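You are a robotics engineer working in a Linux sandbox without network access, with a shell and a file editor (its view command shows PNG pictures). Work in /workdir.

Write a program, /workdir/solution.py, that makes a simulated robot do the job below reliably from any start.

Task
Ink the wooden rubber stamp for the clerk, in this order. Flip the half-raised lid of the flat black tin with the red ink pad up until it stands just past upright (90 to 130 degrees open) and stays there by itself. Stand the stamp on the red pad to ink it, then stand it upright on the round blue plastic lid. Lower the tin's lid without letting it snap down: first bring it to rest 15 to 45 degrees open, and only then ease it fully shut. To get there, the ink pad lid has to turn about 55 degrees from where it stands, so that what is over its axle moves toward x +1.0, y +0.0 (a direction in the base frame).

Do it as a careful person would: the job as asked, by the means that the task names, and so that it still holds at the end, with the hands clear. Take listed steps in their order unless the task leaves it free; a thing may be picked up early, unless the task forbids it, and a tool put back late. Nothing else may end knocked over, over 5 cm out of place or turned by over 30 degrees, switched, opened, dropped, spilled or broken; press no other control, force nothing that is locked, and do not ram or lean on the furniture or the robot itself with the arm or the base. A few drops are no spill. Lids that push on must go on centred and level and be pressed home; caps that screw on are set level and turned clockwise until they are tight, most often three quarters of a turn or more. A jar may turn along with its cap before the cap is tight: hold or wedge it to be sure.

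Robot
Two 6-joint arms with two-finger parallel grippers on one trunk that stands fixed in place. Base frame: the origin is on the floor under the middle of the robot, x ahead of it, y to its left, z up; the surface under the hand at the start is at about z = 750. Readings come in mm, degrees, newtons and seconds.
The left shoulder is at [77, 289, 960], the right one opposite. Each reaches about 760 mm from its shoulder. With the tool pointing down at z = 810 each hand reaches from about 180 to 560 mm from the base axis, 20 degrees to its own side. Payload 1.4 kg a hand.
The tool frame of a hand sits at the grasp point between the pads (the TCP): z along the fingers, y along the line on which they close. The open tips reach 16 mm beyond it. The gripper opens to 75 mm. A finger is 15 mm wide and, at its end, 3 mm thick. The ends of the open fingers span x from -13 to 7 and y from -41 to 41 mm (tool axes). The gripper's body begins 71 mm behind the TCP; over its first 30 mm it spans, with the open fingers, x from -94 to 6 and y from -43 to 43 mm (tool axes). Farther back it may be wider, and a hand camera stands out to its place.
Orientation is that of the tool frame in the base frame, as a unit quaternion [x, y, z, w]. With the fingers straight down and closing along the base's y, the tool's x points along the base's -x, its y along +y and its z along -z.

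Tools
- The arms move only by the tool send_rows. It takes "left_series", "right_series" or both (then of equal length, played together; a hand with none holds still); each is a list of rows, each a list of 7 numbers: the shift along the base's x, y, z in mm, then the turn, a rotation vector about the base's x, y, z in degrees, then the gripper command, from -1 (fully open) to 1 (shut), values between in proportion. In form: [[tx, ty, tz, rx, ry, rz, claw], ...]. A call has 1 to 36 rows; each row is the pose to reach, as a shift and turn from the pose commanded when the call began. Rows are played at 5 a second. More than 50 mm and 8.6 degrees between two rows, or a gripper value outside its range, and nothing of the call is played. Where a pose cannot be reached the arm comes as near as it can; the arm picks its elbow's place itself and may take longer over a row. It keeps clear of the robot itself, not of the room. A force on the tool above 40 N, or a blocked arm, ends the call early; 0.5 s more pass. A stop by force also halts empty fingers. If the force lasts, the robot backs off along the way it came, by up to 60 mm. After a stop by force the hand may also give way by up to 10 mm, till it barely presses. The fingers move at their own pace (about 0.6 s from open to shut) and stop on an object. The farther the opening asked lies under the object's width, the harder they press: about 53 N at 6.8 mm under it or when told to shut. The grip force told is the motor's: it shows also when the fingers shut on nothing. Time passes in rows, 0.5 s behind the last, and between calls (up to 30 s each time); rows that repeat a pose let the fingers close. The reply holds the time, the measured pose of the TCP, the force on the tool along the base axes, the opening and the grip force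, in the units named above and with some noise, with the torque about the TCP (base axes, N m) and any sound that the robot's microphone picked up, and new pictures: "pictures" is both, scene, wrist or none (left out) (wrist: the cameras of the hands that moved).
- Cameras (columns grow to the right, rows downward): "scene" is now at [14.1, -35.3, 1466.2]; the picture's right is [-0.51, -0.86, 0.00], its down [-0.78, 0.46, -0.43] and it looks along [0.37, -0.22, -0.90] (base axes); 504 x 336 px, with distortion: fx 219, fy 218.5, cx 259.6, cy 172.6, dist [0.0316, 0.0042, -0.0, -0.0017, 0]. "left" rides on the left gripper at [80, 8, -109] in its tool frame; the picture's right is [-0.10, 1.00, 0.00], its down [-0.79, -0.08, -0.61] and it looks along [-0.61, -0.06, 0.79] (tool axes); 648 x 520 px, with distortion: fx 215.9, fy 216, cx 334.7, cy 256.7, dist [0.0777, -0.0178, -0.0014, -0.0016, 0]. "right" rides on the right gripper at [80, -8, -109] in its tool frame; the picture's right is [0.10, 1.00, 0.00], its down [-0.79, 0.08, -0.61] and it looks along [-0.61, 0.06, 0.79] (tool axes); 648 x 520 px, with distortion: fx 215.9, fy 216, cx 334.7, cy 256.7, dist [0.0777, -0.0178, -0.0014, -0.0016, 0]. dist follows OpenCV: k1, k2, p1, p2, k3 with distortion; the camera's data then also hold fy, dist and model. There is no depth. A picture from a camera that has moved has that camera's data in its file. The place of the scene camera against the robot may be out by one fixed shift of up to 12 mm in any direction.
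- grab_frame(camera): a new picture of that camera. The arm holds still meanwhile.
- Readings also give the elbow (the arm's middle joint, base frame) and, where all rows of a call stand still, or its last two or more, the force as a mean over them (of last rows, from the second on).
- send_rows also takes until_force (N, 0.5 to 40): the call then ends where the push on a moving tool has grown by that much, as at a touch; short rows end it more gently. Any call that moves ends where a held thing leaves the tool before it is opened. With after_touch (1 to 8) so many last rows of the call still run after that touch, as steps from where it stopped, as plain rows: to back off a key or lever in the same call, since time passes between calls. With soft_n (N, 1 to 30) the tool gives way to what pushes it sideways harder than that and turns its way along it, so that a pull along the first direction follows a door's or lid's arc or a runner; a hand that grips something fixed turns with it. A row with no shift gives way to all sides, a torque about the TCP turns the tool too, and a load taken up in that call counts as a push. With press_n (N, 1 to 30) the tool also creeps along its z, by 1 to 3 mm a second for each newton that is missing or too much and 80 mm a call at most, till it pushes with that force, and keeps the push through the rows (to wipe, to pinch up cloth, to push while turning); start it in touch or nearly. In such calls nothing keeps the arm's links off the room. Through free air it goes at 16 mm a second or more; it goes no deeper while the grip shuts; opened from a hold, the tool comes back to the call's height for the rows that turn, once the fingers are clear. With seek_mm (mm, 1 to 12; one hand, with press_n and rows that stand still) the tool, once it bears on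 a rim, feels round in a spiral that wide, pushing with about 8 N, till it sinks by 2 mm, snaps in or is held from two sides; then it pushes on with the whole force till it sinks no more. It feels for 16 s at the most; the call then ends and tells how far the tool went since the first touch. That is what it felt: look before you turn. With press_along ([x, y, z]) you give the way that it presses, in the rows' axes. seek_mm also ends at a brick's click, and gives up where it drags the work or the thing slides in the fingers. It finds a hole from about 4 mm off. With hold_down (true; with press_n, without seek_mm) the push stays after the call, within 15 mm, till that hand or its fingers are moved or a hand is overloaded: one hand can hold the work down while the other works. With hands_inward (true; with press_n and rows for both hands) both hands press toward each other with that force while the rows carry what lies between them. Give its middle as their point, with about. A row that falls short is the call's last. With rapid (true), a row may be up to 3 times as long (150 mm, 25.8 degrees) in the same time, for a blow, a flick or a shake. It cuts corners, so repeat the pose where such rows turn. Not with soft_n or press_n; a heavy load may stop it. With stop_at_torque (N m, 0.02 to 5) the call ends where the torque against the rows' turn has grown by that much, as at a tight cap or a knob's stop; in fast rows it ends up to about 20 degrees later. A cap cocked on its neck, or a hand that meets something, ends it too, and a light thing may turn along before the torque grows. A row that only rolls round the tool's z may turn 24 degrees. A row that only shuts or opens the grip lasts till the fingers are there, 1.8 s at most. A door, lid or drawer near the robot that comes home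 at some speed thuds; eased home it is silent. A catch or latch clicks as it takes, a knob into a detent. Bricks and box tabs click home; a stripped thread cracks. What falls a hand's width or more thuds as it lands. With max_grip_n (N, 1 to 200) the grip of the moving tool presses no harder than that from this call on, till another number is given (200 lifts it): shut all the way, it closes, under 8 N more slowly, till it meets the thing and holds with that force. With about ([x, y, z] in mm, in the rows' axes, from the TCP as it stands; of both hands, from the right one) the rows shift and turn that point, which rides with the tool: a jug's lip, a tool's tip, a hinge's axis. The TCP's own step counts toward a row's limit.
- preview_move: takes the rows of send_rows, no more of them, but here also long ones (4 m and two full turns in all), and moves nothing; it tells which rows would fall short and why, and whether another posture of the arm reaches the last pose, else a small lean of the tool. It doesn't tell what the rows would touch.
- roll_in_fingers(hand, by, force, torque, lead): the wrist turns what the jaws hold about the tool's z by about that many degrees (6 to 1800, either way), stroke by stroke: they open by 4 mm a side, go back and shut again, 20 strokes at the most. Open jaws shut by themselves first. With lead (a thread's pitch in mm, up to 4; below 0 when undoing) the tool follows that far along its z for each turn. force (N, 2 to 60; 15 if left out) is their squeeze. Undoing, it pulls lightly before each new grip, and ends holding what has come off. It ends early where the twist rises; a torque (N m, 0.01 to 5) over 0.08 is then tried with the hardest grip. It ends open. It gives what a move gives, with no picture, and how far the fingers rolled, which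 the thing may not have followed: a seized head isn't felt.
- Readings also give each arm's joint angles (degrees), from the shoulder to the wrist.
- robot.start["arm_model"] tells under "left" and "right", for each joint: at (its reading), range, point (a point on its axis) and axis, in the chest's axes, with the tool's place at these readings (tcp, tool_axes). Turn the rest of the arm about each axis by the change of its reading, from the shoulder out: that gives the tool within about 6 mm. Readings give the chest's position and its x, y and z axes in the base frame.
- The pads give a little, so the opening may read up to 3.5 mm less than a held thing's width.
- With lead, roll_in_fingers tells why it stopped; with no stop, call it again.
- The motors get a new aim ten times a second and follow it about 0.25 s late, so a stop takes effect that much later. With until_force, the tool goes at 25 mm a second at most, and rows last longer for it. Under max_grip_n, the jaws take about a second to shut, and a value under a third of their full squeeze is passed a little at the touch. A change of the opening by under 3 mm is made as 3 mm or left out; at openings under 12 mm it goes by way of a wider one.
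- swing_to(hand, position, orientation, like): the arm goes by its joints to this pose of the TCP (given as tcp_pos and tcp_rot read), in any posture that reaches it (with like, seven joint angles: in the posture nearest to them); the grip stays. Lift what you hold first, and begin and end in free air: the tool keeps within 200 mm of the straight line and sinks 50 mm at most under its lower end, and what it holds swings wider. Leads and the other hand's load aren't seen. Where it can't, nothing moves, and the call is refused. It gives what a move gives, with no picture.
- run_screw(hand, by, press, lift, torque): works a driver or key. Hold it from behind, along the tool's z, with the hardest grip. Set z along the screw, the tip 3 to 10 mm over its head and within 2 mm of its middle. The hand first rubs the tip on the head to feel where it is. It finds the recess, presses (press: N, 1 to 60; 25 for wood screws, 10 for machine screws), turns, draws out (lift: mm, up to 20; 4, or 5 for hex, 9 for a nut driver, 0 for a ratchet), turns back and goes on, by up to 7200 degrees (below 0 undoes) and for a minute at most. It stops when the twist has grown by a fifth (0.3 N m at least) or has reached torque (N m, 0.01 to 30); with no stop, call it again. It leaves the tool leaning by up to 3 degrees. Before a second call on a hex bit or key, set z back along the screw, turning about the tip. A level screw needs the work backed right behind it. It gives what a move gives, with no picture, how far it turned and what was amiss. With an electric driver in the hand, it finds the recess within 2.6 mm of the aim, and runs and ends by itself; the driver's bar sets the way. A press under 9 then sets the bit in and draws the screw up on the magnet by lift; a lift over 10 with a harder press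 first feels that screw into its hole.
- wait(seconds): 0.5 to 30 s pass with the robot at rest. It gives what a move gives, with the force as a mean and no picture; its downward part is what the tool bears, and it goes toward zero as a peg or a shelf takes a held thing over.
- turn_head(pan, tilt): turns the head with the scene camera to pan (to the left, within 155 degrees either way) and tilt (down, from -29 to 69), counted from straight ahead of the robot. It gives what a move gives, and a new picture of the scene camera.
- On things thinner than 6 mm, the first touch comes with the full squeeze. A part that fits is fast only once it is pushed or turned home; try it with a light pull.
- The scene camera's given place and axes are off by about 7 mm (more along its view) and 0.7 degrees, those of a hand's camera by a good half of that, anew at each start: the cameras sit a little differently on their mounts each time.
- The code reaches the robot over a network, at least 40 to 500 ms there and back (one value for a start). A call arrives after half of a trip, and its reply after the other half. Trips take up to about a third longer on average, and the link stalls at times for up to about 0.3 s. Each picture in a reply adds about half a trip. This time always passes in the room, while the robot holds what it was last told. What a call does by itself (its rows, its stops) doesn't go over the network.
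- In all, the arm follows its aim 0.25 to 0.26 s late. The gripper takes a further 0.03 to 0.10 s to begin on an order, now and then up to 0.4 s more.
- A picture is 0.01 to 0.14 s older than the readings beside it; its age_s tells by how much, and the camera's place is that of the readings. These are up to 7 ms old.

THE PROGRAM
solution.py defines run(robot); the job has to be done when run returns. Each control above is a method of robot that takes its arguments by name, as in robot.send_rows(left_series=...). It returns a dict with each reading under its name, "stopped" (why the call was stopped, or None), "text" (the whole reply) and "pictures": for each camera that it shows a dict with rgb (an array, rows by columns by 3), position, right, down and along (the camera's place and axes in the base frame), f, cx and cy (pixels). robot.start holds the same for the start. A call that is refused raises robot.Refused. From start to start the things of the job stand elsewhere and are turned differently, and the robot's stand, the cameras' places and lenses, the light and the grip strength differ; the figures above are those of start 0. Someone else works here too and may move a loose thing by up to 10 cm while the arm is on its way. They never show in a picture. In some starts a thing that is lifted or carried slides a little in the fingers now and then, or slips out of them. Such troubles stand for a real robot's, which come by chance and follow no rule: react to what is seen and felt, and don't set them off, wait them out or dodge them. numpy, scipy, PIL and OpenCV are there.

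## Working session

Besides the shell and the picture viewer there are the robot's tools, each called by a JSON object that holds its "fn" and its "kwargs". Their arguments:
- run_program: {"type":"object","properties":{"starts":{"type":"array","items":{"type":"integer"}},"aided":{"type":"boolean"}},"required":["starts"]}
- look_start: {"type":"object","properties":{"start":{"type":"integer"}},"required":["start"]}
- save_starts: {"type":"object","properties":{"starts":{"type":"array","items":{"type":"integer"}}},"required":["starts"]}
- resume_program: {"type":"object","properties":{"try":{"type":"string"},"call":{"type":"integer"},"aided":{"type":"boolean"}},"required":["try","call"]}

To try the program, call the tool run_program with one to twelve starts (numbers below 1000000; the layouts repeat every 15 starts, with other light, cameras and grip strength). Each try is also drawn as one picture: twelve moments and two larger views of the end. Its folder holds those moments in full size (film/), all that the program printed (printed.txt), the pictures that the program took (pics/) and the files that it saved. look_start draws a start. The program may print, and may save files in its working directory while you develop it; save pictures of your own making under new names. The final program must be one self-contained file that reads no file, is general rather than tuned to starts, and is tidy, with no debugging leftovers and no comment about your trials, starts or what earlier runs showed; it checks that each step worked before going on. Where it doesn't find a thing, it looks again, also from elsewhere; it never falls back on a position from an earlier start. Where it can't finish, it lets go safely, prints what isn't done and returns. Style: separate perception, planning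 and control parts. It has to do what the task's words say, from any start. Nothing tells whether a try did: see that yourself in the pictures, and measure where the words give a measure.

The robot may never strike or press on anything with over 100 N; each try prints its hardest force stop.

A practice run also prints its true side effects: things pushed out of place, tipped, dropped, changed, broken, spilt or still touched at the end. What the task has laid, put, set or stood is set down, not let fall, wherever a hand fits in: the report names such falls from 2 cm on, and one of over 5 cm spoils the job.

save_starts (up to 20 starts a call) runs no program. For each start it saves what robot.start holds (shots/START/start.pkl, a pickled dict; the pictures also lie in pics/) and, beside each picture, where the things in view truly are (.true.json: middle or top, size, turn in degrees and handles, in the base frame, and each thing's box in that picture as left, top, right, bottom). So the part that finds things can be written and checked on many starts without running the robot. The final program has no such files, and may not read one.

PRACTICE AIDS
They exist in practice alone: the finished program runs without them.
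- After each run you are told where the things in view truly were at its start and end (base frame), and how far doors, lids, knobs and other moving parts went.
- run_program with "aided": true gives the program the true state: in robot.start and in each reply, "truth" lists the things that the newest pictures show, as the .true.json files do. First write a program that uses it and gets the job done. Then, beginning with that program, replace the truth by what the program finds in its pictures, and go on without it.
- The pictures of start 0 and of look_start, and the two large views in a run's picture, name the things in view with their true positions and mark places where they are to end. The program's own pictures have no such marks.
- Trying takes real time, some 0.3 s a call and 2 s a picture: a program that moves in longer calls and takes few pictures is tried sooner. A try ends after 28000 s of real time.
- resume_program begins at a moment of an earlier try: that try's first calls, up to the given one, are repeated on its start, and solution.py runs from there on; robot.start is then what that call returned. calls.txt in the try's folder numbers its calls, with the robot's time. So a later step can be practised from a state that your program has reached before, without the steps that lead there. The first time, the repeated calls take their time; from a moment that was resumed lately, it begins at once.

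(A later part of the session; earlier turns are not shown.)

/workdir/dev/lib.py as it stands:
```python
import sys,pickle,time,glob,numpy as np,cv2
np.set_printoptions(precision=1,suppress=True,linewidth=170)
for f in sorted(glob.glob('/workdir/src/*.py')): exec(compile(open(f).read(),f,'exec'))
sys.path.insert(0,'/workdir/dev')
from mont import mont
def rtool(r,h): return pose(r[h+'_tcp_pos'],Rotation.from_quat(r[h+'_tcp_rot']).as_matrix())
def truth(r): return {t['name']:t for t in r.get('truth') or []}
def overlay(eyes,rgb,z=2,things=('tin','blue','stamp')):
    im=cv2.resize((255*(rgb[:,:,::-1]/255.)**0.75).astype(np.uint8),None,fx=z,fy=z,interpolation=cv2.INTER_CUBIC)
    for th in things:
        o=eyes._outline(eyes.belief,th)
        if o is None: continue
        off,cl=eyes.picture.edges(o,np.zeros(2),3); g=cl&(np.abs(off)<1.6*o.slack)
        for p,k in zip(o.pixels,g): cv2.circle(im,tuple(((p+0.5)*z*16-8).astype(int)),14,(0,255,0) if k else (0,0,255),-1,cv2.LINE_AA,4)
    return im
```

```bash
cd /workdir; cat src/d_control.py; cat src/e_job.py
```

```text
# ======================================================================================
# Control
# ======================================================================================

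# Paces: mm and degrees per row.
BRISK, CAREFUL, SLOW = (28.0, 6.0), (13.0, 4.0), (3.5, 1.5)


def read_pose(reading, hand):
    return pose(reading[hand + '_tcp_pos'], Rotation.from_quat(reading[hand + '_tcp_rot']).as_matrix())


class Arm:
    """Moves one hand.

    Each soft joint trails its command by its sag and, against the way it turns, by its friction.
    Both are added to the command, and learnt from where the moves end."""

    MOST_ROWS = 36
    FRICTION = np.array([0.15, 0.6, 0.3, 0.3, 0.15, 0.15])

    def __init__(self, robot, hand, eyes):
        self.robot, self.hand, self.eyes = robot, hand, eyes
        self.kinematics = eyes.kinematics[hand]
        self._note(robot.start)
        self.wanted, self.aim, self.claw = self.read, self.read, self._claw(self.opening)
        self.friction, self.sag, self.way = self.FRICTION, np.zeros(6), np.zeros(6)

    @property
    def tool(self):
        """Where the tool truly is."""
        return self.eyes.true_tool(self.hand, self.read)

    def follow(self, path, pace):
        """Goes through poses, starting and ending gently."""
        reads = np.concatenate([[self.read], self.eyes.read_tool(self.hand, np.asarray(path))])
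        steps = difference(reads[1:], reads[:-1])
        passed = np.r_[0, np.cumsum(np.maximum(length(steps[:, :3]) / pace[0], length(steps[:, 3:]) / pace[1]) + 1e-6)]
        speeds = np.r_[0.3, 0.7, np.ones(int(passed[-1])), 0.6, 0.3, 0.1]
        marks = np.interp(np.cumsum(speeds) / speeds.sum() * passed[-1], passed, np.arange(len(passed)))
        leg = np.minimum(marks.astype(int), len(steps) - 1)
        self._play(self._aims(nudged(reads[leg], (marks - leg)[:, None] * steps[leg])))
        if length(place_of(reads[-1]) - place_of(self.read)) > 6:
            self.pause(0.7)
        miss = np.clip(self.kinematics.inverse(reads[-1]) - self.kinematics.inverse(self.read), -0.6, 0.6)
        self.sag = np.clip(self.sag + 0.4 * miss, -2.5, 2.5)
        self.friction = np.clip(self.friction + 0.3 * miss * self.way, 0.6 * self.FRICTION, 2.2 * self.FRICTION)
        self.wanted = self.read

    def settle(self, target, within=2.0, rounds=5):
        """Goes on correcting until the tool is at the target."""
        for _ in range(rounds):
            miss = difference(target, self.tool)
            if length(miss[:3]) < within and length(miss[3:]) < 0.7 * within:
                return
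            self.follow([target], SLOW)
        if length(place_of(target) - place_of(self.tool)) > within + 6:
            raise Trouble('the hand is held back')

    def go(self, target, pace, within=2.0):
        self.follow([target], pace)
        self.settle(target, within)

    def sink(self, depth, per_row=0.3):
        """Lowers the command straight down, and tells how far the tool went."""
        before, rows = self.read, np.linspace(0, depth, int(np.ceil(depth / per_row)) + 1)[1:, None]
        self._play(self._aims(shifted(self.wanted, -rows * UP), self.wanted))
        return (place_of(before) - place_of(self.read))[2]

    def touch_down(self, expected, per_row):
        """Creeps straight down until something bears the tool, about as far down as expected."""
        stride, steps = 2.5, []
        while sum(steps) < expected + 22 and stride * len(steps) - sum(steps) < 25:
            steps.append(self.sink(stride, per_row))
            sunk, behind = sum(steps), stride * len(steps) - sum(steps)
            if len(steps) > 1 and sum(steps[-2:]) < 0.6 * stride and (sunk > expected - 2.5 or behind > 14):
                return
        raise Trouble('nothing firm was felt under the hand')

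    def roll(self, angle, per_row=0.4):
        """Turns the last joint alone. The others slip in jerks, so they are left pulling slightly upwards."""
        rolls = np.linspace(0, angle, int(abs(angle) / per_row) + 2)
        self.way[:5] = 0, -0.3, -0.3, -0.3, 0
        self._play(self._aims(self.kinematics.rolled(self.read, rolls)))

    def grip(self, opening):
        """Sets the fingers, with the arm slack so that it neither pushes nor drifts."""
        self.claw, self.way = self._claw(opening), np.zeros(6)
        self._play(self._aims(np.array([self.read] * 3)))

    def pause(self, seconds):
        self._note(self.robot.wait(seconds=seconds))

    def picture(self):
        return Picture(self.robot.grab_frame(camera=self.hand)['pictures'][self.hand], self.hand, self.opening)

    @staticmethod
    def _claw(opening):
        return float(np.clip(1 - 2 * opening / FULL_OPENING, -1, 1))

    def _note(self, reading):
        self.read, self.opening = read_pose(reading, self.hand), reading[self.hand + '_grip_width']

    def _aims(self, reads, start=None):
        """The commands that take the reading through these poses."""
        angles = self.kinematics.inverse(np.concatenate([[self.read if start is None else start], reads]))
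        self.wanted, leads = reads[-1], []
        for step in np.diff(angles, axis=0):
            self.way = np.clip(self.way + step / 0.12, -1, 1)
            leads.append(self.sag + self.friction * self.way)
        return nudged(reads, apply(self.kinematics.jacobian(angles[1:]), np.array(leads)))

    def _play(self, aims):
        for part in np.array_split(aims, -(-len(aims) // self.MOST_ROWS)):
            rows = np.c_[difference(part, self.aim), np.full(len(part), self.claw)]
            try:
                reply = self.robot.send_rows(**{self.hand + '_series': rows.tolist()}, pictures='none')
            except self.robot.Refused as refusal:
                raise Trouble(f'a move was refused: {refusal}') from refusal
            self._note(reply)
            self.aim = part[-1]
            if reply['stopped']:
                self.aim = self._aims(self.read[None])[0]
                raise Trouble(f"a move was stopped: {reply['stopped']}")


# ======================================================================================
# The job
# ======================================================================================

NAMES = {'tin': 'tin', 'blue': 'blue lid', 'stamp': 'stamp'}


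class Job:
    """The steps of the task. Each is tried until a picture shows that it is done."""

    TRIES = 8

    def __init__(self, robot):
        start = robot.start
        reads = {hand: read_pose(start, hand) for hand in HANDS}
        self.eyes = Eyes(start, {hand: Kinematics(start, hand) for hand in HANDS}, reads, TABLE_HEIGHT)
        self.plan = Planner(self.eyes)
        self.arms = {hand: Arm(robot, hand, self.eyes) for hand in HANDS}
        self.arm = self.idle = self.arms['left']
        self.unsure, self.suspect = set(THINGS), set()
        for hand in HANDS:
            self.unsure -= self.eyes.see(Picture(start['pictures'][hand], hand, self.arms[hand].opening), self.unsure)

    @property
    def belief(self):
        return self.eyes.belief

    def run(self):
        steps = [('find the tin, the stamp and the blue lid', self.survey),
                 ('open the lid', self.open_lid),
                 ('stand the stamp on the pad', lambda: self.stand_stamp('tin')),
                 ('stand the stamp on the blue lid', lambda: self.stand_stamp('blue')),
                 ('lower the lid part way', lambda: self.set_lid(31, 17, 42)),
                 ('shut the lid', self.shut_lid),
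                 ('see that the stamp still stands on the blue lid', self.review)]
        for index, (_, step) in enumerate(steps):
            if not self.attempt(step):
                print('Not done:', '; '.join(name for name, _ in steps[index:]))
                break
        else:
            print('Done.')
        if not self.attempt(self.clear_hands):
            print('Not done: clear the hands')

    def attempt(self, step):
        """Repeats a step until it tells that its aim is reached, getting free after any trouble."""
        troubles, stuck = 0, False
        for _ in range(self.TRIES):
            try:
                if stuck:
                    self.get_free()
                stuck = False
                if step():
                    return True
            except Trouble as trouble:
                print('Trouble:', trouble)
                troubles, stuck = troubles + 1, True
                if troubles > 1:
                    self.plan.shunned[self.arm.hand].append(self.arm.tool)
        return False

    # Moving about

    def use(self, hand):
        """Makes this the working hand; the other one is drawn in."""
        working, other = self.arms[hand], self.arms['left' if hand == 'right' else 'right']
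        if (self.arm, self.idle) != (working, other):
            self.arm = self.idle = other
            self.travel(self.plan.rest(other.hand))
            self.arm = working

    def travel(self, target):
        self.arm.follow(self.plan.route(self.arm.hand, self.arm.tool, target, self.arm.opening), BRISK)

    def get_free(self):
        """Lifts the hand off whatever it has met. Anything may have been moved meanwhile."""
        self.unsure, self.suspect = set(THINGS), set(THINGS)
        if self.belief.holder:
            self.arm.pause(0.5)
            if self.holds_stamp():
                self.arm.follow([self.plan.hovering(self.arm.tool, self.belief.stamp)], SLOW)
                return
            self.belief.let_go(self.arm.tool, (15, 15, 6, 6, 6, 15))
        self.arm.follow([self.plan.above(self.arm.hand, self.arm.tool)], CAREFUL)

    def clear_hands(self):
        if self.belief.holder:
            self.set_down()
        for self.arm in self.arms.values():
            self.travel(self.plan.rest(self.arm.hand))
        return True

    # Looking

    def place(self, thing):
        return place_of(getattr(self.belief, thing))

    def look(self, *wanted, arm=None):
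        self.unsure |= set(wanted)
        seen = self.eyes.see((arm or self.arm).picture(), self.unsure)
        self.unsure -= seen
        return seen

    def inspect(self, thing):
        """Sees a thing from above: where it is believed to be, else all over the table."""
        points, used = self.plan.lookouts(), []
        if thing in self.belief.known:
            points = [self.place(thing)] * 3 + list(self.plan.lookouts(self.place(thing)))
        for point in points:
            view = self.plan.view(point, HANDS, used)
            if view:
                used.append(view[1])
                self.use(view[0])
                self.travel(view[1])
                if thing in self.look(thing):
                    self.suspect.discard(thing)
                    return
        raise Trouble(f'the {NAMES[thing]} is nowhere to be seen')

    def locate(self, *things):
        """Finds those of the things whose place is in doubt; after any trouble, it sees them from above."""
        if self.unsure & set(things):
            self.look()
        for thing in things:
            if thing in self.unsure | self.suspect:
                self.inspect(thing)

    def confirm(self, *things):
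        self.unsure |= set(things)
        self.locate(*things)

    def expect(self, thing):
        """Looks again to make sure that a thing is where it was; with the other hand if it is hidden."""
        before = self.place(thing)
        if thing not in self.look(thing):
            if self.eyes.in_view(thing):
                raise Trouble(f'the {NAMES[thing]} is not to be seen where it was')
            self.look(arm=self.idle)
        if length(self.place(thing) - before) > 15:
            raise Trouble(f'the {NAMES[thing]} has been moved')

    def survey(self):
        self.inspect('stamp')
        self.locate('blue')
        self.inspect('tin')
        return True

    def review(self):
        self.inspect('stamp')
        return self.stand_stamp('blue')

    # The lid

    def measure_lid(self):
        """The lid's angle, from a picture that shows it well."""
        self.confirm('tin')
        if self.belief.spread('tin')[3] > 2:
            self.inspect('tin')
        return self.belief.lid_angle

    def set_lid(self, angle, lowest, highest):
        """Brings the lid to rest, by itself, between two angles."""
        self.locate('tin')
        if not lowest < self.belief.lid_angle < highest:
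            self.turn_lid(angle)
        self.arm.pause(1.5)
        return lowest < self.measure_lid() < highest

    def open_lid(self):
        """A stamp that stands close behind the lid is stood aside first."""
        if not self.belief.holder:
            self.locate('tin', 'stamp')
            if not self.plan.lid_bars_stamp(110):
                return self.set_lid(105, 95, 124)
            self.pick_stamp('aside')
        self.put_stamp('aside')
        self.confirm('stamp')
        return False

    def shut_lid(self):
        self.locate('tin')
        self.turn_lid(0)
        return self.measure_lid() < 3

    def turn_lid(self, angle):
        push = self.plan.push(angle)
        self.use(push.hand)
        self.arm.grip(push.opening)
        self.travel(self.plan.stroke(push)[0])
        self.expect('tin')
        self.arm.settle(self.plan.stroke(push)[0], 5)
        self.arm.go(self.plan.stroke(push)[1], CAREFUL, 5)
        self.expect('tin')
        path = self.plan.stroke(push)
        self.arm.settle(path[1], 3)
        self.belief.expect_lid(angle, 9)
        if angle:
            self.arm.follow(path[2:-2], SLOW)
        else:
            self.ease_home(path[2:-2])
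        self.arm.follow(path[-2:], CAREFUL)

    def ease_home(self, arc):
        """Follows the arc until the lid is nearly shut, rolls it home with one finger and feels that it is."""
        shut = place_of(arc[-1])[2]
        self.arm.follow([*arc[place_of(arc)[:, 2] > shut + 8.5], shifted(arc[-1], 6.5 * UP)], SLOW)
        for _ in range(8):
            if place_of(self.arm.tool)[2] > shut + 5.9:
                self.arm.sink(1.0)
        for share in (0.5, 1.0):
            self.arm.roll(share * self.plan.easing(self.arm.hand, self.arm.tool))
        self.arm.touch_down(0, 0.3)

    # The stamp

    def stands_on(self, name):
        """Whether the stamp stands upright, with its whole sole on the pad or the blue lid."""
        sole, middle = put(self.belief.stamp, SOLE), self.plan.site(name).point - KNOB_HEIGHT * UP
        if abs(sole[:, 2] - middle[2]).max() > 4:
            return False
        if name == 'tin':
            return (abs(put(inv(self.belief.tin), sole)[:, :2]) < (30, 49)).all()
        return (length(sole - middle) < BLUE_RADIUS - 8).all()

    def stand_stamp(self, name):
        if not self.belief.holder:
            self.locate('stamp', name)
            if not self.stands_on(name):
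                self.pick_stamp(name)
        if self.belief.holder:
            self.put_stamp(name)
        self.arm.pause(1.0)
        self.confirm('stamp', name)
        return self.stands_on(name)

    def pick_stamp(self, goal):
        grasp = self.plan.grasp(self.plan.site(goal))
        self.use(grasp.hand)
        self.arm.grip(grasp.opening)
        self.travel(self.plan.approach(self.plan.gripping(grasp))[0])
        self.expect('stamp')
        path = self.plan.approach(self.plan.gripping(grasp))
        self.arm.settle(path[0], 5)
        self.arm.follow(path[1:], CAREFUL)
        self.expect('stamp')
        self.arm.settle(self.plan.gripping(grasp), 2.5)
        self.arm.grip(0)
        self.arm.pause(0.5)
        if abs(self.arm.opening - 2 * KNOB_RADIUS) > 8:
            self.arm.grip(grasp.opening)
            raise Trouble('the fingers missed the knob')
        self.belief.take_hold(self.arm.hand, self.arm.tool)
        self.arm.go(self.plan.hovering(self.arm.tool, self.belief.stamp), SLOW, 4)

    def holds_stamp(self):
        return self.arm.opening > 8

    def check_hold(self, goal=None):
        """Sees how the stamp sits in the fingers now; searches with both hands for what should show but doesn't."""
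        if not self.holds_stamp():
            raise Trouble('the stamp has slipped out of the fingers')
        self.belief.fade('stamp', 1.0, (2, 0.3, 2, 1.5, 4, 2))
        unseen = {'tin', 'blue'} - self.look('stamp')
        missing = {thing for thing in unseen if thing == goal or self.eyes.in_view(thing)}
        for arm in (self.arm, self.idle):
            if missing:
                missing -= self.look(*missing, arm=arm)

    def put_stamp(self, goal):
        """Stands the held stamp on the goal, or else somewhere on the way there."""
        self.check_hold()
        for _ in range(self.TRIES):
            delivery = self.plan.delivery(self.arm.hand, self.arm.tool, self.belief.stamp, self.plan.site(goal))
            if not delivery:
                break
            if self.deliver(delivery):
                return self.set_down(delivery.opening)
        return self.set_down()

    def carry(self, path):
        """Carries the stamp a short way at a time, as long as the things stay where they are."""
        before = np.array([self.place('tin'), self.place('blue')])
        for leg in legs(path, 50):
            self.arm.follow(leg, CAREFUL)
            self.check_hold()
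            if length([self.place('tin'), self.place('blue')] - before).max() > 12:
                return False
        return True

    def deliver(self, delivery):
        """Brings the stamp to just over its site. Gives up if a thing moves or the stamp slides."""
        site, end = delivery.site, delivery.path[-1]
        if not self.carry(delivery.path):
            return False
        self.arm.settle(end, 5)
        if site.name in THINGS:
            self.check_hold(site.name)
            site = self.plan.site(site.name)
        target = self.plan.placing(site, axes_of(end), self.belief.stamp)
        if length(site.point - delivery.site.point) > 12 or length(difference(target, end)[3:]) > 10:
            return False
        self.arm.go(shifted(target, 7 * UP), SLOW, 3)
        self.check_hold()
        if length(difference(self.plan.placing(site, axes_of(target), self.belief.stamp), target)) < 7:
            return True
        self.arm.go(self.plan.hovering(self.arm.tool, self.belief.stamp), SLOW, 4)
        return False

    def set_down(self, opening=50):
        """Lowers the held stamp until it is borne, and lets go of it."""
        sole = put(self.arm.tool @ self.belief.stamp, SOLE)
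        self.arm.touch_down(min(corner[2] - self.belief.support(corner) for corner in sole), 0.7)
        self.belief.let_go(self.arm.tool, (3, 3, 1.5, 1, 1, 4))
        self.arm.grip(opening)
        self.arm.follow(self.plan.approach(self.arm.tool)[::-1], CAREFUL)


def run(robot):
    Job(robot).run()
```

```bash
cd /workdir; cat src/c_planning.py
```

```text
# ======================================================================================
# Planning
# ======================================================================================

Push = namedtuple('Push', 'hand axes opening end raising aside')
Grasp = namedtuple('Grasp', 'hand axes opening')
Site = namedtuple('Site', 'name point yaw penalty upright', defaults=(0.0, True))
Delivery = namedtuple('Delivery', 'site path opening cost')

CAMERA = np.array([80.0, 0.0, -109.0])
GRIP_POINT = np.array([-3.0, 0.0, 0.0])
SIGHT = np.c_[np.linspace(GRIP_POINT, CAMERA, 14)[2:], np.full(12, 5.0)]


def finger_points(opening, steps=(10, 6, 2)):
    """Points along the fingers' edges, in the tool's frame."""
    points = []
    for side in (1, -1):
        for index, count in enumerate(steps):
            near, far = np.array(finger_cut(index, side)), np.array(finger_cut(index + 1, side))
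            points += [near + k / count * (far - near) + side * opening / 2 * Y_AXIS for k in range(count)]
    return np.concatenate(points)


def hand_balls(opening, held=None):
    """The hand and the stamp that it holds as balls: x, y, z, radius in the tool's frame."""
    points = finger_points(opening, (4, 3, 2))
    if held is not None:
        points = np.r_[points, put(held, np.stack(grid((-32, -16, 0, 16, 32), (-13, 13), (-63, -44)), -1))]
    body = [(x, y, -88, 22) for x in (-76, -44, -12) for y in (-42, 0, 42)]
    body += [(-44, 0, -130, 36), (-44, 0, -175, 38), (-44, 0, -225, 48), (-44, 0, -275, 48)]
    body += [(40, 0, -115, 24), (*CAMERA, 34)]
    return np.r_[np.c_[points, np.zeros(len(points))], body]


def box_gap(points, frame, low, high):
    local = (points - place_of(frame)) @ axes_of(frame)
    beyond = np.maximum(np.subtract(low, local), local - high)
    return length(np.maximum(beyond, 0)) + np.minimum(beyond.max(-1), 0)


def drum_gap(points, frame, radius, low, high):
    local = (points - place_of(frame)) @ axes_of(frame)
    beyond = np.stack([length(local[..., :2]) - radius, np.maximum(low - local[..., 2], local[..., 2] - high)], -1)
    return length(np.maximum(beyond, 0)) + np.minimum(beyond.max(-1), 0)


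def gaps(belief, points, skip=()):
    """How far points are from the table and from what is on it.

    Away from the things of the job the desk is taken to be cluttered."""
    found, area = {'table': points[..., 2] - belief.table}, list(belief.picked_at)
    if 'tin' in belief.known:
        found['tin'] = box_gap(points, belief.tin, (-37, -55, 0), (38, 55, PAD_HEIGHT))
        found['lid'] = box_gap(points, lid_pose(belief.tin, belief.lid_angle),
                               (-LID_LENGTH, -55, LID_INSIDE), (0, 55, LID_OUTSIDE))
        area += list(put(belief.tin, [(-150, 0, 0), (80, 0, 0)]))
    if 'blue' in belief.known:
        found['blue'] = drum_gap(points, belief.blue, BLUE_RADIUS, 0, BLUE_HEIGHT)
        area.append(place_of(belief.blue))
    if 'stamp' in belief.known and not belief.holder:
        found['block'] = box_gap(points, belief.stamp, (-32, -13, -KNOB_HEIGHT), (32, 13, -43))
        found['handle'] = drum_gap(points, belief.stamp, KNOB_RADIUS, -43, KNOB_RADIUS)
        area.append(place_of(belief.stamp))
    found['clutter'] = found['table'] - 95
    if area:
        outwards = apply(turn_about(UP, np.arange(0, 360, 30)), X_AXIS).T
        bounds = (np.r_[area, np.array(area) - 150 * X_AXIS] @ outwards).max(0)
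        found['clutter'] = np.maximum(found['clutter'], 115 - (points @ outwards - bounds).max(-1))
    return np.min([gap for name, gap in found.items() if name not in skip], 0)


class Planner:
    """Chooses poses and paths of a hand's tool, as it truly has to stand."""

    LEAST_ROOM, LEAST_GAP = 3.0, 3.5
    MOST_TWIST = 30.0
    CARRY_HEIGHT = 17.0
    OPENINGS = (56, 0), (43, 4)

    def __init__(self, eyes):
        self.eyes, self.kinematics = eyes, eyes.kinematics
        self.shunned = {hand: [] for hand in HANDS}

    @property
    def belief(self):
        return self.eyes.belief

    def room(self, hand, tools):
        return self.kinematics[hand].room(self.kinematics[hand].inverse(self.eyes.read_tool(hand, tools)))

    def gap(self, tools, balls, skip=()):
        return (gaps(self.belief, put(tools, balls[:, :3]), skip) - balls[:, 3]).min(-1)

    def cost(self, hand, paths, balls, skip=()):
        """Per path: grows towards joint limits and obstacles, and is endless at them.

        Paths by poses at which trouble came cost more, so that a step is tried in another way."""
        room = self.room(hand, paths).min(-1)
        gap = np.zeros(room.shape)
        reached = room > self.LEAST_ROOM
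        if reached.any():
            gap[reached] = self.gap(paths[reached], balls, skip).min(-1)
        fine = reached & (gap > self.LEAST_GAP)
        cost = np.where(fine, 60 / np.clip(room, 1, 25) + 120 / np.clip(gap, 1, 30), np.inf)
        for tool in self.shunned[hand]:
            miss = difference(paths, tool)
            cost += 15 * ((length(miss[..., :3]) < 50) & (length(miss[..., 3:]) < 15)).any(-1)
        return cost

    def bearing(self, hand, point):
        return heading(point - self.kinematics[hand].points[0])

    def distance(self, hand, point):
        return length(point - self.kinematics[hand].points[0])

    # Free moves and views

    def rest(self, hand):
        """Drawn in beside the work, high over the table."""
        base = self.kinematics[hand].points[0]
        return pose((base[0] + 190, base[1] + 20 * np.sign(base[1]), self.belief.table + 250),
                    tool_axes(-25 * np.sign(base[1]), 0))

    def above(self, hand, tool):
        """Straight up from a pose to over the things, as far as the arm reaches."""
        tools = shifted(tool, np.linspace(0, max(self.belief.table + 135 - place_of(tool)[2], 0), 10)[:, None] * UP)
        reached = self.room(hand, tools) > self.LEAST_ROOM
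        return tools[np.flatnonzero(reached)[-1]] if reached.any() else tool

    def route(self, hand, start, end, opening):
        """A path by the joints, over the lowest arch that keeps clear."""
        arm, balls, ends = self.kinematics[hand], hand_balls(opening), np.array([start, end])
        limits = np.c_[arm.limits[:, 0] + 2, arm.limits[:, 1] - 2]
        limits[2, 0] = 33
        best, heights = None, place_of(ends)[:, 2:]
        for lift in (0, 30, 60, 100, 150):
            tops = shifted(ends, np.maximum(heights.min() + lift - heights, lift / 2) * UP)
            stops = np.clip(arm.inverse(self.eyes.read_tool(hand, np.array([start, *tops, end]))), *limits.T)
            angles = np.concatenate([np.linspace(a, b, count) for a, b, count in zip(stops, stops[1:], (5, 24, 5))])
            path = self.eyes.true_tool(hand, arm.forward(angles)[0])
            path[0], path[-1] = start, end
            gap = self.gap(path, balls)
            wanted = np.min([gap[i] + 0.25 * length(place_of(path) - place_of(path[i])) for i in (0, -1)], 0)
            lack = (np.minimum(wanted, 35) - gap).max()
            if best is None or lack < best[0]:
                best = lack, path
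            if lack < 2:
                break
        return best[1]

    def view(self, point, hands, used=()):
        """A hand and a pose that show a point from above, away from the poses used before."""
        swing, lean, far = grid(range(-45, 46, 15), range(0, 46, 15), (200, 240, 290, 350))
        sight, options = apply(turn_about(Y_AXIS, -18), UP), []
        for hand in hands:
            axes = tool_axes(self.bearing(hand, point) + swing, lean)
            tools = pose(point - apply(axes, CAMERA + far[:, None] * sight), axes)
            cost = self.cost(hand, tools[:, None], hand_balls(FULL_OPENING)) + self.distance(hand, point) / 100
            cost += far / 40 + abs(lean - 10) / 15 + abs(swing) / 30
            cost[(place_of(tools)[:, 2] < self.belief.table + 130) | (place_of(tools)[:, 0] < 190)] = np.inf
            for other in used:
                cost += 20 * (length(put(tools, [CAMERA]) - put(other, [CAMERA]))[:, 0] < 90)
            options.append((cost.min(), hand, tools[cost.argmin()]))
        cost, hand, tool = min(options, key=lambda option: option[0])
        return (hand, tool) if np.isfinite(cost) else None

    def lookouts(self, near=None):
        """Points spread over the table within reach, the nearest to a place first."""
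        points = np.stack(grid((330, 480, 620), range(-300, 301, 150), [self.belief.table]), -1)
        return points[np.argsort(length(points - (points.mean(0) if near is None else near)))]

    # The lid

    @staticmethod
    def touching(push, angles):
        """Poses in the tin's frame at which the fingers hold the lid at these angles.

        Their tips stay a little short of its edge: inside it to raise it, outside to lower it."""
        lids = lid_pose(pose(), angles)
        own = np.swapaxes(axes_of(lids), -1, -2) @ push.axes[..., None, :, :]
        if push.raising:
            tip, short = (-4.2, 0, 16), np.interp(angles, (20, 50), (8, 18))[:, None]
        else:
            across = np.clip(own[..., 2:, 2], 0, 1)
            tip, short = (5, 0, 14.5), np.minimum(15, 24 * np.sqrt(1 - across ** 2))
            short = short + push.opening * (0.06 + abs(own[..., :1, 1]) / 2)
        tools = pose((short - LID_LENGTH) * X_AXIS + push.aside * Y_AXIS - apply(own, np.array(tip)), own)
        x, _, z = np.moveaxis(put(tools, finger_points(push.opening, (24, 16))), -1, 0)
        if push.raising:
            face = np.where(x > 3 - LID_LENGTH, LID_OUTSIDE - 1.5, LID_INSIDE)
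            shift = (face - z).min(-1, where=x > -LID_LENGTH, initial=99)
        else:
            shift = (LID_TOUCH - z).max(-1, where=x > -LID_LENGTH, initial=-99)
        return lids @ shifted(tools, shift[..., None] * UP)

    def stroke(self, push, steps=16):
        """The path of a push: over the lid, beside it, along its arc, beside it again, over it."""
        start, sides = self.belief.lid_angle, []
        arc = self.touching(push, np.linspace(start, push.end, steps))
        for angle, tool in ((start, arc[..., 0, :, :]), (push.end, arc[..., -1, :, :])):
            if push.raising:
                beside, over = shifted(tool, -22 * X_AXIS), (-15, 0, 45)
            else:
                beside, over = shifted(tool, 15 * apply(turn_about(Y_AXIS, angle), UP) + 8 * UP), (0, 0, 35)
            sides.append(np.stack([beside, shifted(beside, over)], -3))
        return self.belief.tin @ np.concatenate([sides[0][..., ::-1, :, :], arc, sides[1]], -3)

    def push(self, end):
        """How to turn the lid to an angle: at its middle or, if that is out of reach, nearer to one end."""
        for asides in ([0], [-35, 35]) if end else ([0],):
            cost, push = min((self._push(hand, end, aside) for hand in HANDS for aside in asides),
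                             key=lambda option: option[0])
            if np.isfinite(cost):
                return push
        raise Trouble('no hand gets at the lid')

    def _push(self, hand, end, aside):
        """The best push of a hand, with its cost. Its axes are in the tin's frame."""
        start = self.belief.lid_angle
        if end == 0:
            leans, liked, opening = range(10, 56, 5), 40, FULL_OPENING
        elif end < start:
            leans, liked, opening = np.arange(0, min(61, 168 - start), 5), 12, 0
        else:
            leans, liked, opening = range(35, 71, 5), 100 - start, 0
        bearing, lean = grid(range(-50, 51, 10), leans)
        pushes = Push(hand, tool_axes(bearing, lean), opening, end, 0 < end > start, aside)
        paths, balls = self.stroke(pushes, 5), hand_balls(opening)
        cost = self.cost(hand, paths, balls, ['lid'] if pushes.raising else ['lid', 'tin'])
        if end == 0:
            eased = self.kinematics[hand].rolled(shifted(paths[:, [-3]], 5 * UP), (-35, 35))
            cost += self.cost(hand, eased, balls, ('lid', 'tin', 'table'))
        cost += abs(lean - liked) / 3 + (bearing / 18) ** 2 + self.distance(hand, place_of(self.belief.tin)) / 100
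        return cost.min(), pushes._replace(axes=pushes.axes[cost.argmin()])

    def lid_bars_stamp(self, angle):
        """Whether the lid, opened to this angle, would keep both hands from the stamp."""
        eyes = copy.copy(self.eyes)
        eyes.belief = self.belief.with_lid(angle, 0)
        try:
            Planner(eyes).grasp(self.site('tin'))
        except Trouble:
            return True
        return gaps(eyes.belief, place_of(self.belief.stamp), ('table', 'block', 'handle')) < KNOB_RADIUS + 5

    def easing(self, hand, tool):
        """The turn of the last joint that takes the outer finger's tip just past the shut lid's top."""
        rolls = np.arange(-28, 28.1, 0.5)
        side = -np.copysign(1, dot(axes_of(tool)[:, 1], axes_of(self.belief.tin)[:, 0]))
        tips = put(self.kinematics[hand].rolled(tool, rolls), [(7, side * (FULL_OPENING / 2 + 1), 14.5)])
        return rolls[abs(tips[:, 0, 2] - (self.belief.table + HINGE[2] + LID_TOUCH - 0.7)).argmin()]

    # The stamp

    def site(self, name):
        """Where the knob is when the stamp stands on the blue lid or on the tin's pad, and its heading.

        'aside' stands for any spot beside the tin from which the stamp can go on to the pad."""
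        if name == 'blue':
            return Site(name, place_of(self.belief.blue) + (BLUE_HEIGHT + KNOB_HEIGHT) * UP, None)
        return Site(name, place_of(self.belief.tin) + (PAD_HEIGHT + KNOB_HEIGHT) * UP, self.belief['tin'][2] + 90)

    def choices(self, goal, fallen):
        """Lists of sites, the best first: the goal, then free spots on the table to change the grasp at,
        then spots to lay a fallen stamp on with its handle towards the robot."""
        middle = (place_of(self.belief.tin) + place_of(self.belief.blue)) / 2
        points = middle + np.stack(grid(*[range(-120, 121, 40)] * 2, [0]), -1)
        if goal.name == 'aside':
            handy = abs(put(inv(self.belief.tin), points)[:, 1]) > 110
        else:
            handy = (abs(points - middle) < 100).all(1)
            yield [goal]

        def free(spots, radius):
            return gaps(self.belief, spots + 10 * UP, ('table', 'block', 'handle', 'clutter')) > radius

        yield [Site('table', point + KNOB_HEIGHT * UP, goal.yaw, 40 + length(point - goal.point) / 20)
               for point in points[free(points, 45) & handy]]
        if fallen:
            yield [Site('table', point + (KNOB_RADIUS + 1) * UP, 180, abs(point[0] - 420) / 10, False)
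                   for point in points[free(points, 40) & free(points + 50 * X_AXIS, 45)]]

    def twist_cost(self, site, axes):
        """For a stamp with these axes that doesn't head as it should; far off, it has to be set down anew."""
        if site.yaw is None:
            return np.zeros(axes.shape[:-2])
        axis, period = (0, 180) if site.upright else (2, 360)
        twist = abs(wrap(heading(axes[..., axis]) - site.yaw, period))
        return np.where(twist < self.MOST_TWIST, (twist / 9) ** 2, 25 + twist / 3)

    @staticmethod
    def approach(tools):
        """Straight paths down onto these poses of a grasp."""
        return line(shifted(tools, 70 * unit(UP - axes_of(tools)[..., 2])), tools, 3)

    def grasp(self, goal):
        """A grasp of the standing stamp's knob with which it can be stood on the goal, or nearer to it."""
        for sites in self.choices(goal, is_fallen(self.belief.stamp)):
            rated = []
            for cost, grasp in sorted(self._grasps(sites), key=lambda option: option[0])[:12]:
                tool = self.gripping(grasp)
                held = inv(tool) @ self.belief.stamp
                delivery = self._delivery(grasp.hand, self.hovering(tool, held), held, sites)
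                if delivery:
                    rated.append((cost + delivery.cost, grasp))
                if len(rated) == 3:
                    break
            if rated:
                return min(rated, key=lambda option: option[0])[1]
        raise Trouble('no hand gets at the stamp')

    def _grasps(self, sites):
        """For each hand and lean, the grasp that suits both ends of the move best, with its cost.

        A stamp that isn't upright is taken across its handle, and righted by changing the lean."""
        stamp = self.belief.stamp
        bearings, leans = np.arange(-130, 131, 10.0), np.arange(-65 if is_fallen(stamp) else 0, 66, 5.0)
        axes = tool_axes(*np.meshgrid(bearings, leans, indexing='ij'))
        turns, closing = (bearings - bearings[:, None])[..., None], axes[:, 0, :, 1]
        turned, askew = turn_about(UP, turns) @ axes_of(stamp), abs(closing @ axes_of(stamp)[:, 2])[:, None]
        tilts = np.rint(angle_about(closing, axes_of(stamp)[:, 2], UP) / 5).astype(int)[:, None]

        def costs(hand, knob, opening, skip):
            tools = self.around(knob, axes)
            paths = np.concatenate([self.approach(tools), shifted(tools, 32 * UP)[..., None, :, :]], -3)
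            aside = abs(wrap(bearings - self.bearing(hand, knob)))[:, None]
            hidden = self.gap(tools, SIGHT, ('table', 'block', 'handle')) < 0
            return self.cost(hand, paths, hand_balls(opening), skip) + abs(leans - 20) / 15 + aside / 30 + 6 * hidden

        for hand in HANDS:
            best = [(np.inf, None)] * len(leans)
            for opening, penalty in self.OPENINGS:
                picks = costs(hand, place_of(stamp), opening, ['handle']) + np.where(askew < 0.55, 20 * askew, np.inf)
                for site in sites if np.isfinite(picks.min()) else []:
                    places = costs(hand, site.point, opening, ['handle', 'block']) + site.penalty + penalty
                    places = np.pad(places, ((0, 0), (36, 36)), constant_values=np.inf)
                    places = places[:, np.arange(len(leans)) + 36 - site.upright * tilts].swapaxes(0, 1)
                    total = picks + (places + self.twist_cost(site, turned) + abs(turns) / 60).min(1)
                    for lean, first in enumerate(total.argmin(0)):
                        if total[first, lean] < best[lean][0]:
                            best[lean] = total[first, lean], Grasp(hand, axes[first, lean], opening)
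            yield from (option for option in best if option[1])

    def around(self, knob, axes):
        """Poses with the fingers round the knob; a little higher if that lies on something."""
        lift = np.clip(self.belief.support(knob) + 23 - knob[2], 0, 10)
        return pose(knob + lift * UP - apply(axes, GRIP_POINT), axes)

    def gripping(self, grasp):
        return self.around(place_of(self.belief.stamp), grasp.axes)

    @staticmethod
    def placing(site, axes, held):
        """Poses of the holding tool with the stamp on a site, tilted the least from these axes."""
        if site.upright:
            up = apply(axes, axes_of(held)[:, 2])
            axes = turn(unit(np.cross(up, UP)) * np.degrees(np.arccos(np.clip(up[..., 2:], -1, 1)))) @ axes
        return pose(site.point - apply(axes, place_of(held)), axes)

    def hovering(self, tool, held):
        """The holding tool at the height for carrying the stamp."""
        lowest = put(tool @ held, SOLE)[:, 2].min()
        return shifted(tool, (self.belief.table + PAD_HEIGHT + self.CARRY_HEIGHT - lowest) * UP)

    def delivery(self, hand, tool, held, goal):
        """How to bring the held stamp over the goal, or else over another site; None if there is no way."""
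        options = (self._delivery(hand, tool, held, sites) for sites in self.choices(goal, is_fallen(tool @ held)))
        return next(filter(None, options), None)

    def _delivery(self, hand, tool, held, sites):
        turns, options = np.arange(-150, 151, 5.0), []
        for site in sites:
            tools = self.placing(site, turn_about(UP, turns) @ axes_of(tool), held)
            paths = np.concatenate([self.approach(tools), shifted(tools, 22 * UP)[:, None]], 1)
            aside = abs(wrap(heading(axes_of(tools)[..., 1]) - 90 - self.bearing(hand, site.point)))
            base = site.penalty + self.twist_cost(site, axes_of(tools @ held)) + abs(turns) / 60 + aside / 30
            for opening, penalty in self.OPENINGS:
                cost = base + penalty + self.cost(hand, paths, hand_balls(opening), ('block', 'handle'))
                options.append((cost.min(), site, opening, tools[cost.argmin()]))
        for cost, site, opening, end in sorted(options, key=lambda option: option[0])[:4]:
            carried = np.isfinite(cost) and self._carry(hand, tool, self.hovering(end, held), held)
            if carried:
                return Delivery(site, carried[0], opening, carried[1])
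        return None

    def _carry(self, hand, start, end, held):
        """A short way for the held stamp, round the lid rather than over it."""
        ring = apply(turn_about(UP, np.arange(0, 360, 45)), X_AXIS)
        away, before = np.r_[[0 * UP], 40 * ring, 80 * ring], np.r_[[0 * UP], 105 * ring]
        away, before = np.repeat(away, len(before), 0), np.tile(before, (len(away), 1))
        balls, none = hand_balls(2 * KNOB_RADIUS, held), 0 * away
        for lift in (none, none + 85 * UP):
            stops = [shifted(start, by) for by in (none, lift, lift + away)]
            stops += [shifted(end, by) for by in (lift + before, lift, none)]
            paths = np.concatenate([line(a, b, steps) for a, b, steps in zip(stops, stops[1:], (1, 4, 14, 5, 1))], 1)
            places = place_of(paths)
            cost = self.cost(hand, paths, balls, ('block', 'handle')) + length(np.diff(places, axis=1)).sum(1) / 30
            if np.isfinite(cost.min()):
                midway = (length(places - place_of(start)) > 30) & (length(places - place_of(end)) > 30)
                beside = self.gap(paths, balls, ('table', 'tin', 'blue', 'block', 'handle'))
                cost += 250 / beside.clip(1).min(1, where=midway, initial=35) + lift.max() / 8
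                return paths[cost.argmin()], cost.min()
        return None
```

```bash
cd /workdir; cat /tmp/q7.py; cat /tmp/q6.py; ls runs | tail -12; cat dev/debug.py
```

```text
exec(open('/workdir/dev/lib.py').read())
import os,re
np.set_printoptions(precision=1,sign=' ')
for f in sorted(glob.glob('runs/*/log.pkl')):
    d=os.path.dirname(f)
    if int(d[5:8])<18 or not os.path.exists(d+'/trace.txt'): continue
    t=open(d+'/trace.txt').read(); m=re.search(r'PEEK before (\S+) (\S+)',t); m2=re.search(r'\[(\d+)\] \S+ (\w+) roll',t)
    if not m2: continue
    L=pickle.load(open(f,'rb')); n=int(m2[1]); h=m2[2]; C=L[1]; i=n-1
    while C[i][0]=='send_rows' and abs(C[i][2][h+'_joint angles'][6]-[c for c in C[:i] if c[0]!='grab_frame'][-1][2][h+'_joint angles'][6])>2: i-=1
    q=lambda c: np.array(c[2][h+'_joint angles'])[[0,1,3,4,5,6]]
    prev=[c for c in C[:i+1] if c[0]!='grab_frame'][-1]; out=[]
    for c in C[i+1:n]:
        out.append(str(q(c)-q(prev))+('T' if 'thud' in c[2]['text'] else ' ')); prev=c
    print(d[5:],m and m.groups(),*out,'LATE' if any('thud' in c[2]['text'] for c in C[n:]) else '', 'EARLY' if any('thud' in c[2]['text'] for c in C[i-4:i+1]) else '')
exec(open('/workdir/dev/lib.py').read())
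import os
run,a,b=sys.argv[1],int(sys.argv[2]),int(sys.argv[3])
L=pickle.load(open(f'runs/{run}/log.pkl','rb'))
for i,(n,kw,r) in enumerate(L[1],1):
    if a<=i<=b:
        if n=='send_rows':
            h='left' if 'left_series' in kw else 'right'; rows=np.array(kw[h+'_series'])
            print(i,len(rows),np.round(rows[-1],1),r['time_s'],r[h+'_tcp_pos'],r[h+'_joint angles'],r[h+'_ft_force'],'THUD' if 'thud' in r['text'] else '')
        else: print(i,n,truth(r).get('ink pad lid',{}).get('now'))
031_start69
031_start72
032_start63
032_start71
033_start75
033_start76
033_start77
033_start78
033_start79
033_start80
033_start81
033_start82


# ---------------- development logging ----------------
import pickle as _pickle, time as _time, traceback as _tb, sys as _sys
np.set_printoptions(precision=1, suppress=True, linewidth=200)
_LOG = open('trace.txt', 'w'); _CALLS = []; _N = [0]
def _p(*a):
    print(*a, file=_LOG, flush=True)
_print = print
def print(*a, **k):
    _print(*a, **k)
    if 'file' not in k: _print('>>', *a, file=_LOG, flush=True)
class _Spy:
    def __init__(s, robot): s._r = robot; s.start = robot.start; s.Refused = robot.Refused; s.truth = None; s.last = robot.start
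    def __getattr__(s, name):
        f = getattr(s._r, name)
        def call(**kw):
            if _N[0] > 450: raise RuntimeError('call cap')
            r = f(**kw); _N[0] += 1
            _CALLS.append((name, kw, r))
            if 'left_tcp_pos' in r: s.last = r
            if r.get('truth'): s.truth = {t['name']: t for t in r['truth']}
            odd = [l for l in r['text'].split('\n') if not l.startswith(('time_s', 'left', 'right', 'chest', 'head'))]
            if name != 'grab_frame' and odd: _p('   !!', _N[0], name, odd)
            return r
        return call
def _wrap(cls, name, after):
    f = getattr(cls, name)
    def g(self, *a, **k):
        t0 = _time.process_time()
        out = f(self, *a, **k); after(self, a, out, _time.process_time() - t0); return out
    setattr(cls, name, g)
def _bl(axes):
    z = axes[:, 2]; return f'b{heading(axes[:, 1]) - 90:.0f} l{np.degrees(np.arccos(-z[2])):.0f}'
def _arm(tag):
    def after(s, a, out, dt):
        r = s.robot.last; tgt = None
        if tag == 'follow': tgt = np.asarray(a[0])[-1]
        if tag == 'settle': tgt = a[0]
        _p(f'[{_N[0]}] {r["time_s"]:.0f}s', s.hand, tag, place_of(s.tool), _bl(axes_of(s.tool)), '' if tgt is None else f'miss {difference(tgt, s.tool)[:3]}',
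           'fr', (s.friction * 100).astype(int)[1:4], 'sag', (s.sag * 100).astype(int)[1:4], 'Fz', r[s.hand + '_ft_force'][2], 'w', s.opening)
    return after
for _n in ('follow', 'touch_down', 'grip', 'roll'): _wrap(Arm, _n, _arm(_n))
_FITS = []; _SPY = []
_wrap(Eyes, '_take', lambda s, a, out, dt: _FITS.append('-' if a[0] is None else f'{a[0].share:.2f}/{a[0].count}/{a[0].surprise:.0f}' + ('' if out else 'X')))
_SEES = []
def _see(s, a, out, dt):
    b = s.belief; st = b.stamp; T = _SPY[0].truth if _SPY else None
    _SEES.append((_N[0], s.picture.hand, s.picture.opening, b.copy()))
    w = s.true_tool(s.picture.hand, s.read) @ st if b.holder == s.picture.hand else st
    _p(f'[{_N[0]}] SEE {s.picture.hand} {dt:.1f}s', sorted(out), _FITS, 'tab', round(b.table, 1), 'tin', b['tin'], f'+-{b.spread("tin")[3]:.1f}', 'blue', b['blue'], 'stamp', b.holder, place_of(w),
       f'yaw {heading(w[:3, 0]):.0f} tilt {np.degrees(np.arccos(min(1, w[2, 2]))):.1f}', place_of(st) if b.holder else '')
    _FITS.clear()
    if T: _p('        TRUE', {k[:9]: (v.get('now') if 'lid' in k and 'ink' in k else (v['centre'], v.get('yaw'), v.get('tilt'))) for k, v in T.items() if k in ('ink pad', 'ink pad lid', 'tub lid', 'rubber stamp')})
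_wrap(Eyes, 'see', _see)
_wrap(Planner, 'push', lambda s, a, out, dt: _p(f'PUSH {dt:.1f}s', a, out.hand, _bl(out.axes)))
_wrap(Planner, 'grasp', lambda s, a, out, dt: _p(f'GRASP {dt:.1f}s', out.hand, _bl(out.axes), out.opening))
_wrap(Planner, 'delivery', lambda s, a, out, dt: _p(f'DELIVERY {dt:.1f}s', out and (out.site.name, out.opening, _bl(axes_of(out.path[-1])))))
def _peek(tag):
    def f(s, a, out, dt):
        job = _JOB[0]
        if _SPY[0].truth: job.arm.picture(); _p('PEEK', tag, out if out is not None else '', _SPY[0].truth.get('ink pad lid', {}).get('now'))
    return f
_JOB = []
_wrap(Job, '__init__', lambda s, a, out, dt: _JOB.append(s))
_wrap(Planner, 'easing', _peek('before')); _wrap(Arm, 'roll', _peek('after'))
def run(robot):
    spy = _Spy(robot); _SPY.append(spy)
    try:
        Job(spy).run()
    except Exception:
        print(_tb.format_exc())
    finally:
        _pickle.dump((robot.start, _CALLS, [(n, h, o, b.__dict__) for n, h, o, b in _SEES]), open('log.pkl', 'wb'))
```

```bash
cd /workdir; python /tmp/q7.py 2>&1 | tail -45; for r in 033_start77 033_start80; do echo $r; grep -n -i "thud\|PEEK" runs/$r/trace.txt | cut -c1-220; done
```

```text
018_start24 ('26.0', '4.4') [ 0.1  0.   0.2 -0.3  0.2 12.5]  [-0.2 -0.2  0.  -0.2  1.6 12.6]   
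018_start25 ('-23.0', '4.9') [  0.    0.    0.   -0.2   0.1 -11.3]  [  0.1   0.    0.   -0.7  -0.3 -11.4]T  
018_start27 ('-17.5', '2.7') [-0.1 -0.1  0.1 -0.5 -0.1 -8.4]  [ 0.1  0.  -0.2 -0.8 -0.2 -8.9]   
018_start28 ('-16.5', '3.0') [  0.1  -0.1  -0.1  -0.9  -0.2 -16.4]   
018_start29 ('-15.5', '3.8') [ -0.2   0.   -0.3   0.2  -0.1 -15.3]T  
018_start7 ('-19.5', '3.7') [ 0.   0.   0.1  0.  -0.1 -9.7]  [ 0.   0.  -0.2 -0.9 -0.2 -9.1]   
020_start36 ('-27.5', '5.2') [  0.   -0.1   0.    0.    0.  -13.6]  [  0.1   0.   -0.1  -0.8  -0.2 -13.4]   
020_start37 ('-18.0', '3.2') [ 0.   0.  -0.1 -0.2  0.  -8.6]  [ 0.1  0.  -0.1 -0.5 -0.1 -9.1]   
020_start38 ('-24.5', '4.0') [  0.    0.    0.2  -0.6   0.1 -12. ]  [  0.    0.   -0.4  -0.4  -0.1 -12. ]   
020_start39 ('-24.0', '4.2') [  0.1  -0.1   0.3  -0.6   0.3 -11.4]  [  0.    0.   -0.4  -0.5  -0.1 -12.1]   
020_start40 ('-21.0', '3.6') [ 0.2  0.   0.2 -0.6  0.2 -9.9]  [  0.1   0.   -0.3  -0.5  -0.3 -10.5]   
020_start41 ('-18.0', '3.0') [-0.2  0.   0.   0.  -0.1 -8.5]  [ 0.1  0.  -0.2 -0.6 -0.2 -8.9]   
020_start42 ('-20.5', '2.7') [  0.    0.   -0.1  -0.2   0.1 -10. ]  [ 0.1 -0.1 -0.1 -0.8 -0.1 -9.9]   
020_start43 ('12.5', '2.4') [ 0.   0.  -0.4  0.2  0.  12. ]   
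021_start37 ('-27.0', '4.4') [  0.    0.    0.    0.1   0.  -13. ]  [  0.1  -0.1  -0.1  -1.2  -0.3 -13.7]   
021_start38 ('-15.0', '2.1') [  0.1   0.    0.   -1.   -0.4 -14.6]   
021_start39 ('23.0', '3.8') [ 0.  -0.1  0.4 -0.5  0.1 10.9]  [-0.1  0.  -0.3  0.4  1.6 11.4]   
021_start42 ('-22.0', '3.8') [  0.   -0.1   0.2  -0.6   0.  -10.8]  [  0.    0.   -0.2  -0.8  -0.2 -11. ]   
022_start39 ('-25.0', '4.7') [ -0.1   0.    0.2  -0.5   0.3 -12.4]  [  0.1  -0.1  -0.2  -0.9  -0.3 -12.5]   
022_start44 ('-21.0', '3.7') [ 0.   0.  -0.3  0.5  0.1 -9.7]  [  0.    0.    0.   -0.5  -0.3 -10.7]   
022_start45 ('-17.5', '2.5') [ 0.  -0.1  0.1 -0.2  0.  -8.2]  [ 0.1  0.  -0.3 -0.5  0.1 -8.7]   
022_start46 ('-17.5', '3.2') [-0.2  0.   0.2 -0.4  0.  -8.6]  [ 0.2 -0.1 -0.1 -1.  -0.3 -8.6]   
022_start47 ('-23.5', '3.9') [  0.    0.    0.1   0.    0.  -11.3]  [  0.    0.   -0.3  -0.5  -0.6 -11.5]   
025_start49 ('25.0', '2.7') [-0.1  0.   0.2 -0.4  0.2 11.7]  [ 0.  -0.1 -0.2  0.2  0.9 12.7]   
031_start63 ('20.0', '3.0') [ 0.   0.   0.2 -0.3  0.   9.6]T [-0.1  0.  -0.3  0.2  1.2  9.5]   
031_start65 ('26.5', '5.5') [ 0.1  0.   0.  -0.1  0.  13.2]  [-0.1  0.   0.   0.   0.9 12.9]   
031_start69 ('-25.0', '4.5') [ -0.2  -0.1   0.2  -0.2   0.  -12.4]  [  0.4   0.   -0.3  -0.6  -0.5 -12.1]   
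031_start72 ('22.0', '4.7') [ 0.   0.  -0.1  0.2  0.1 10.7]  [ 0.   0.  -0.1  0.1  0.7 10.9]   
033_start75 ('17.5', '3.6') [ 0.  -0.1 -0.1 -0.1  0.1  8.6]   
033_start76 ('17.0', '4.6') [ 0.  -0.1  0.  -0.4  0.1  8.5]   
033_start77 ('16.5', '3.4') [-0.1 -0.1  0.  -0.2  0.   8.4]T  
033_start78 ('16.5', '3.7') [-0.2 -0.1  0.  -0.2  0.1  8.2]   
033_start79 ('14.5', '3.2') [ 0.   0.  -0.3  0.1  0.3  7.5]   
033_start80 ('19.5', '5.5') [-0.2  0.   0.  -0.3  0.   9.6]  LATE 
033_start81 ('15.5', '2.9') [-0.1 -0.1  0.  -0.2  0.1  7.7]   
033_start82 ('13.0', '3.1') [-0.1  0.   0.   0.   0.   6.2]   
033_start77
35:PEEK before 16.5 3.4
36:   !! 25 send_rows ['heard: thud']
38:PEEK after  -0.0
39:PEEK before 10.5 -0.0
41:PEEK after  -0.0
47:>> THUD
033_start80
31:PEEK before 19.5 5.5
33:PEEK after  2.0
34:PEEK before 13.0 2.0
35:   !! 25 send_rows ['heard: thud']
37:PEEK after  -0.0
43:>> THUD
```

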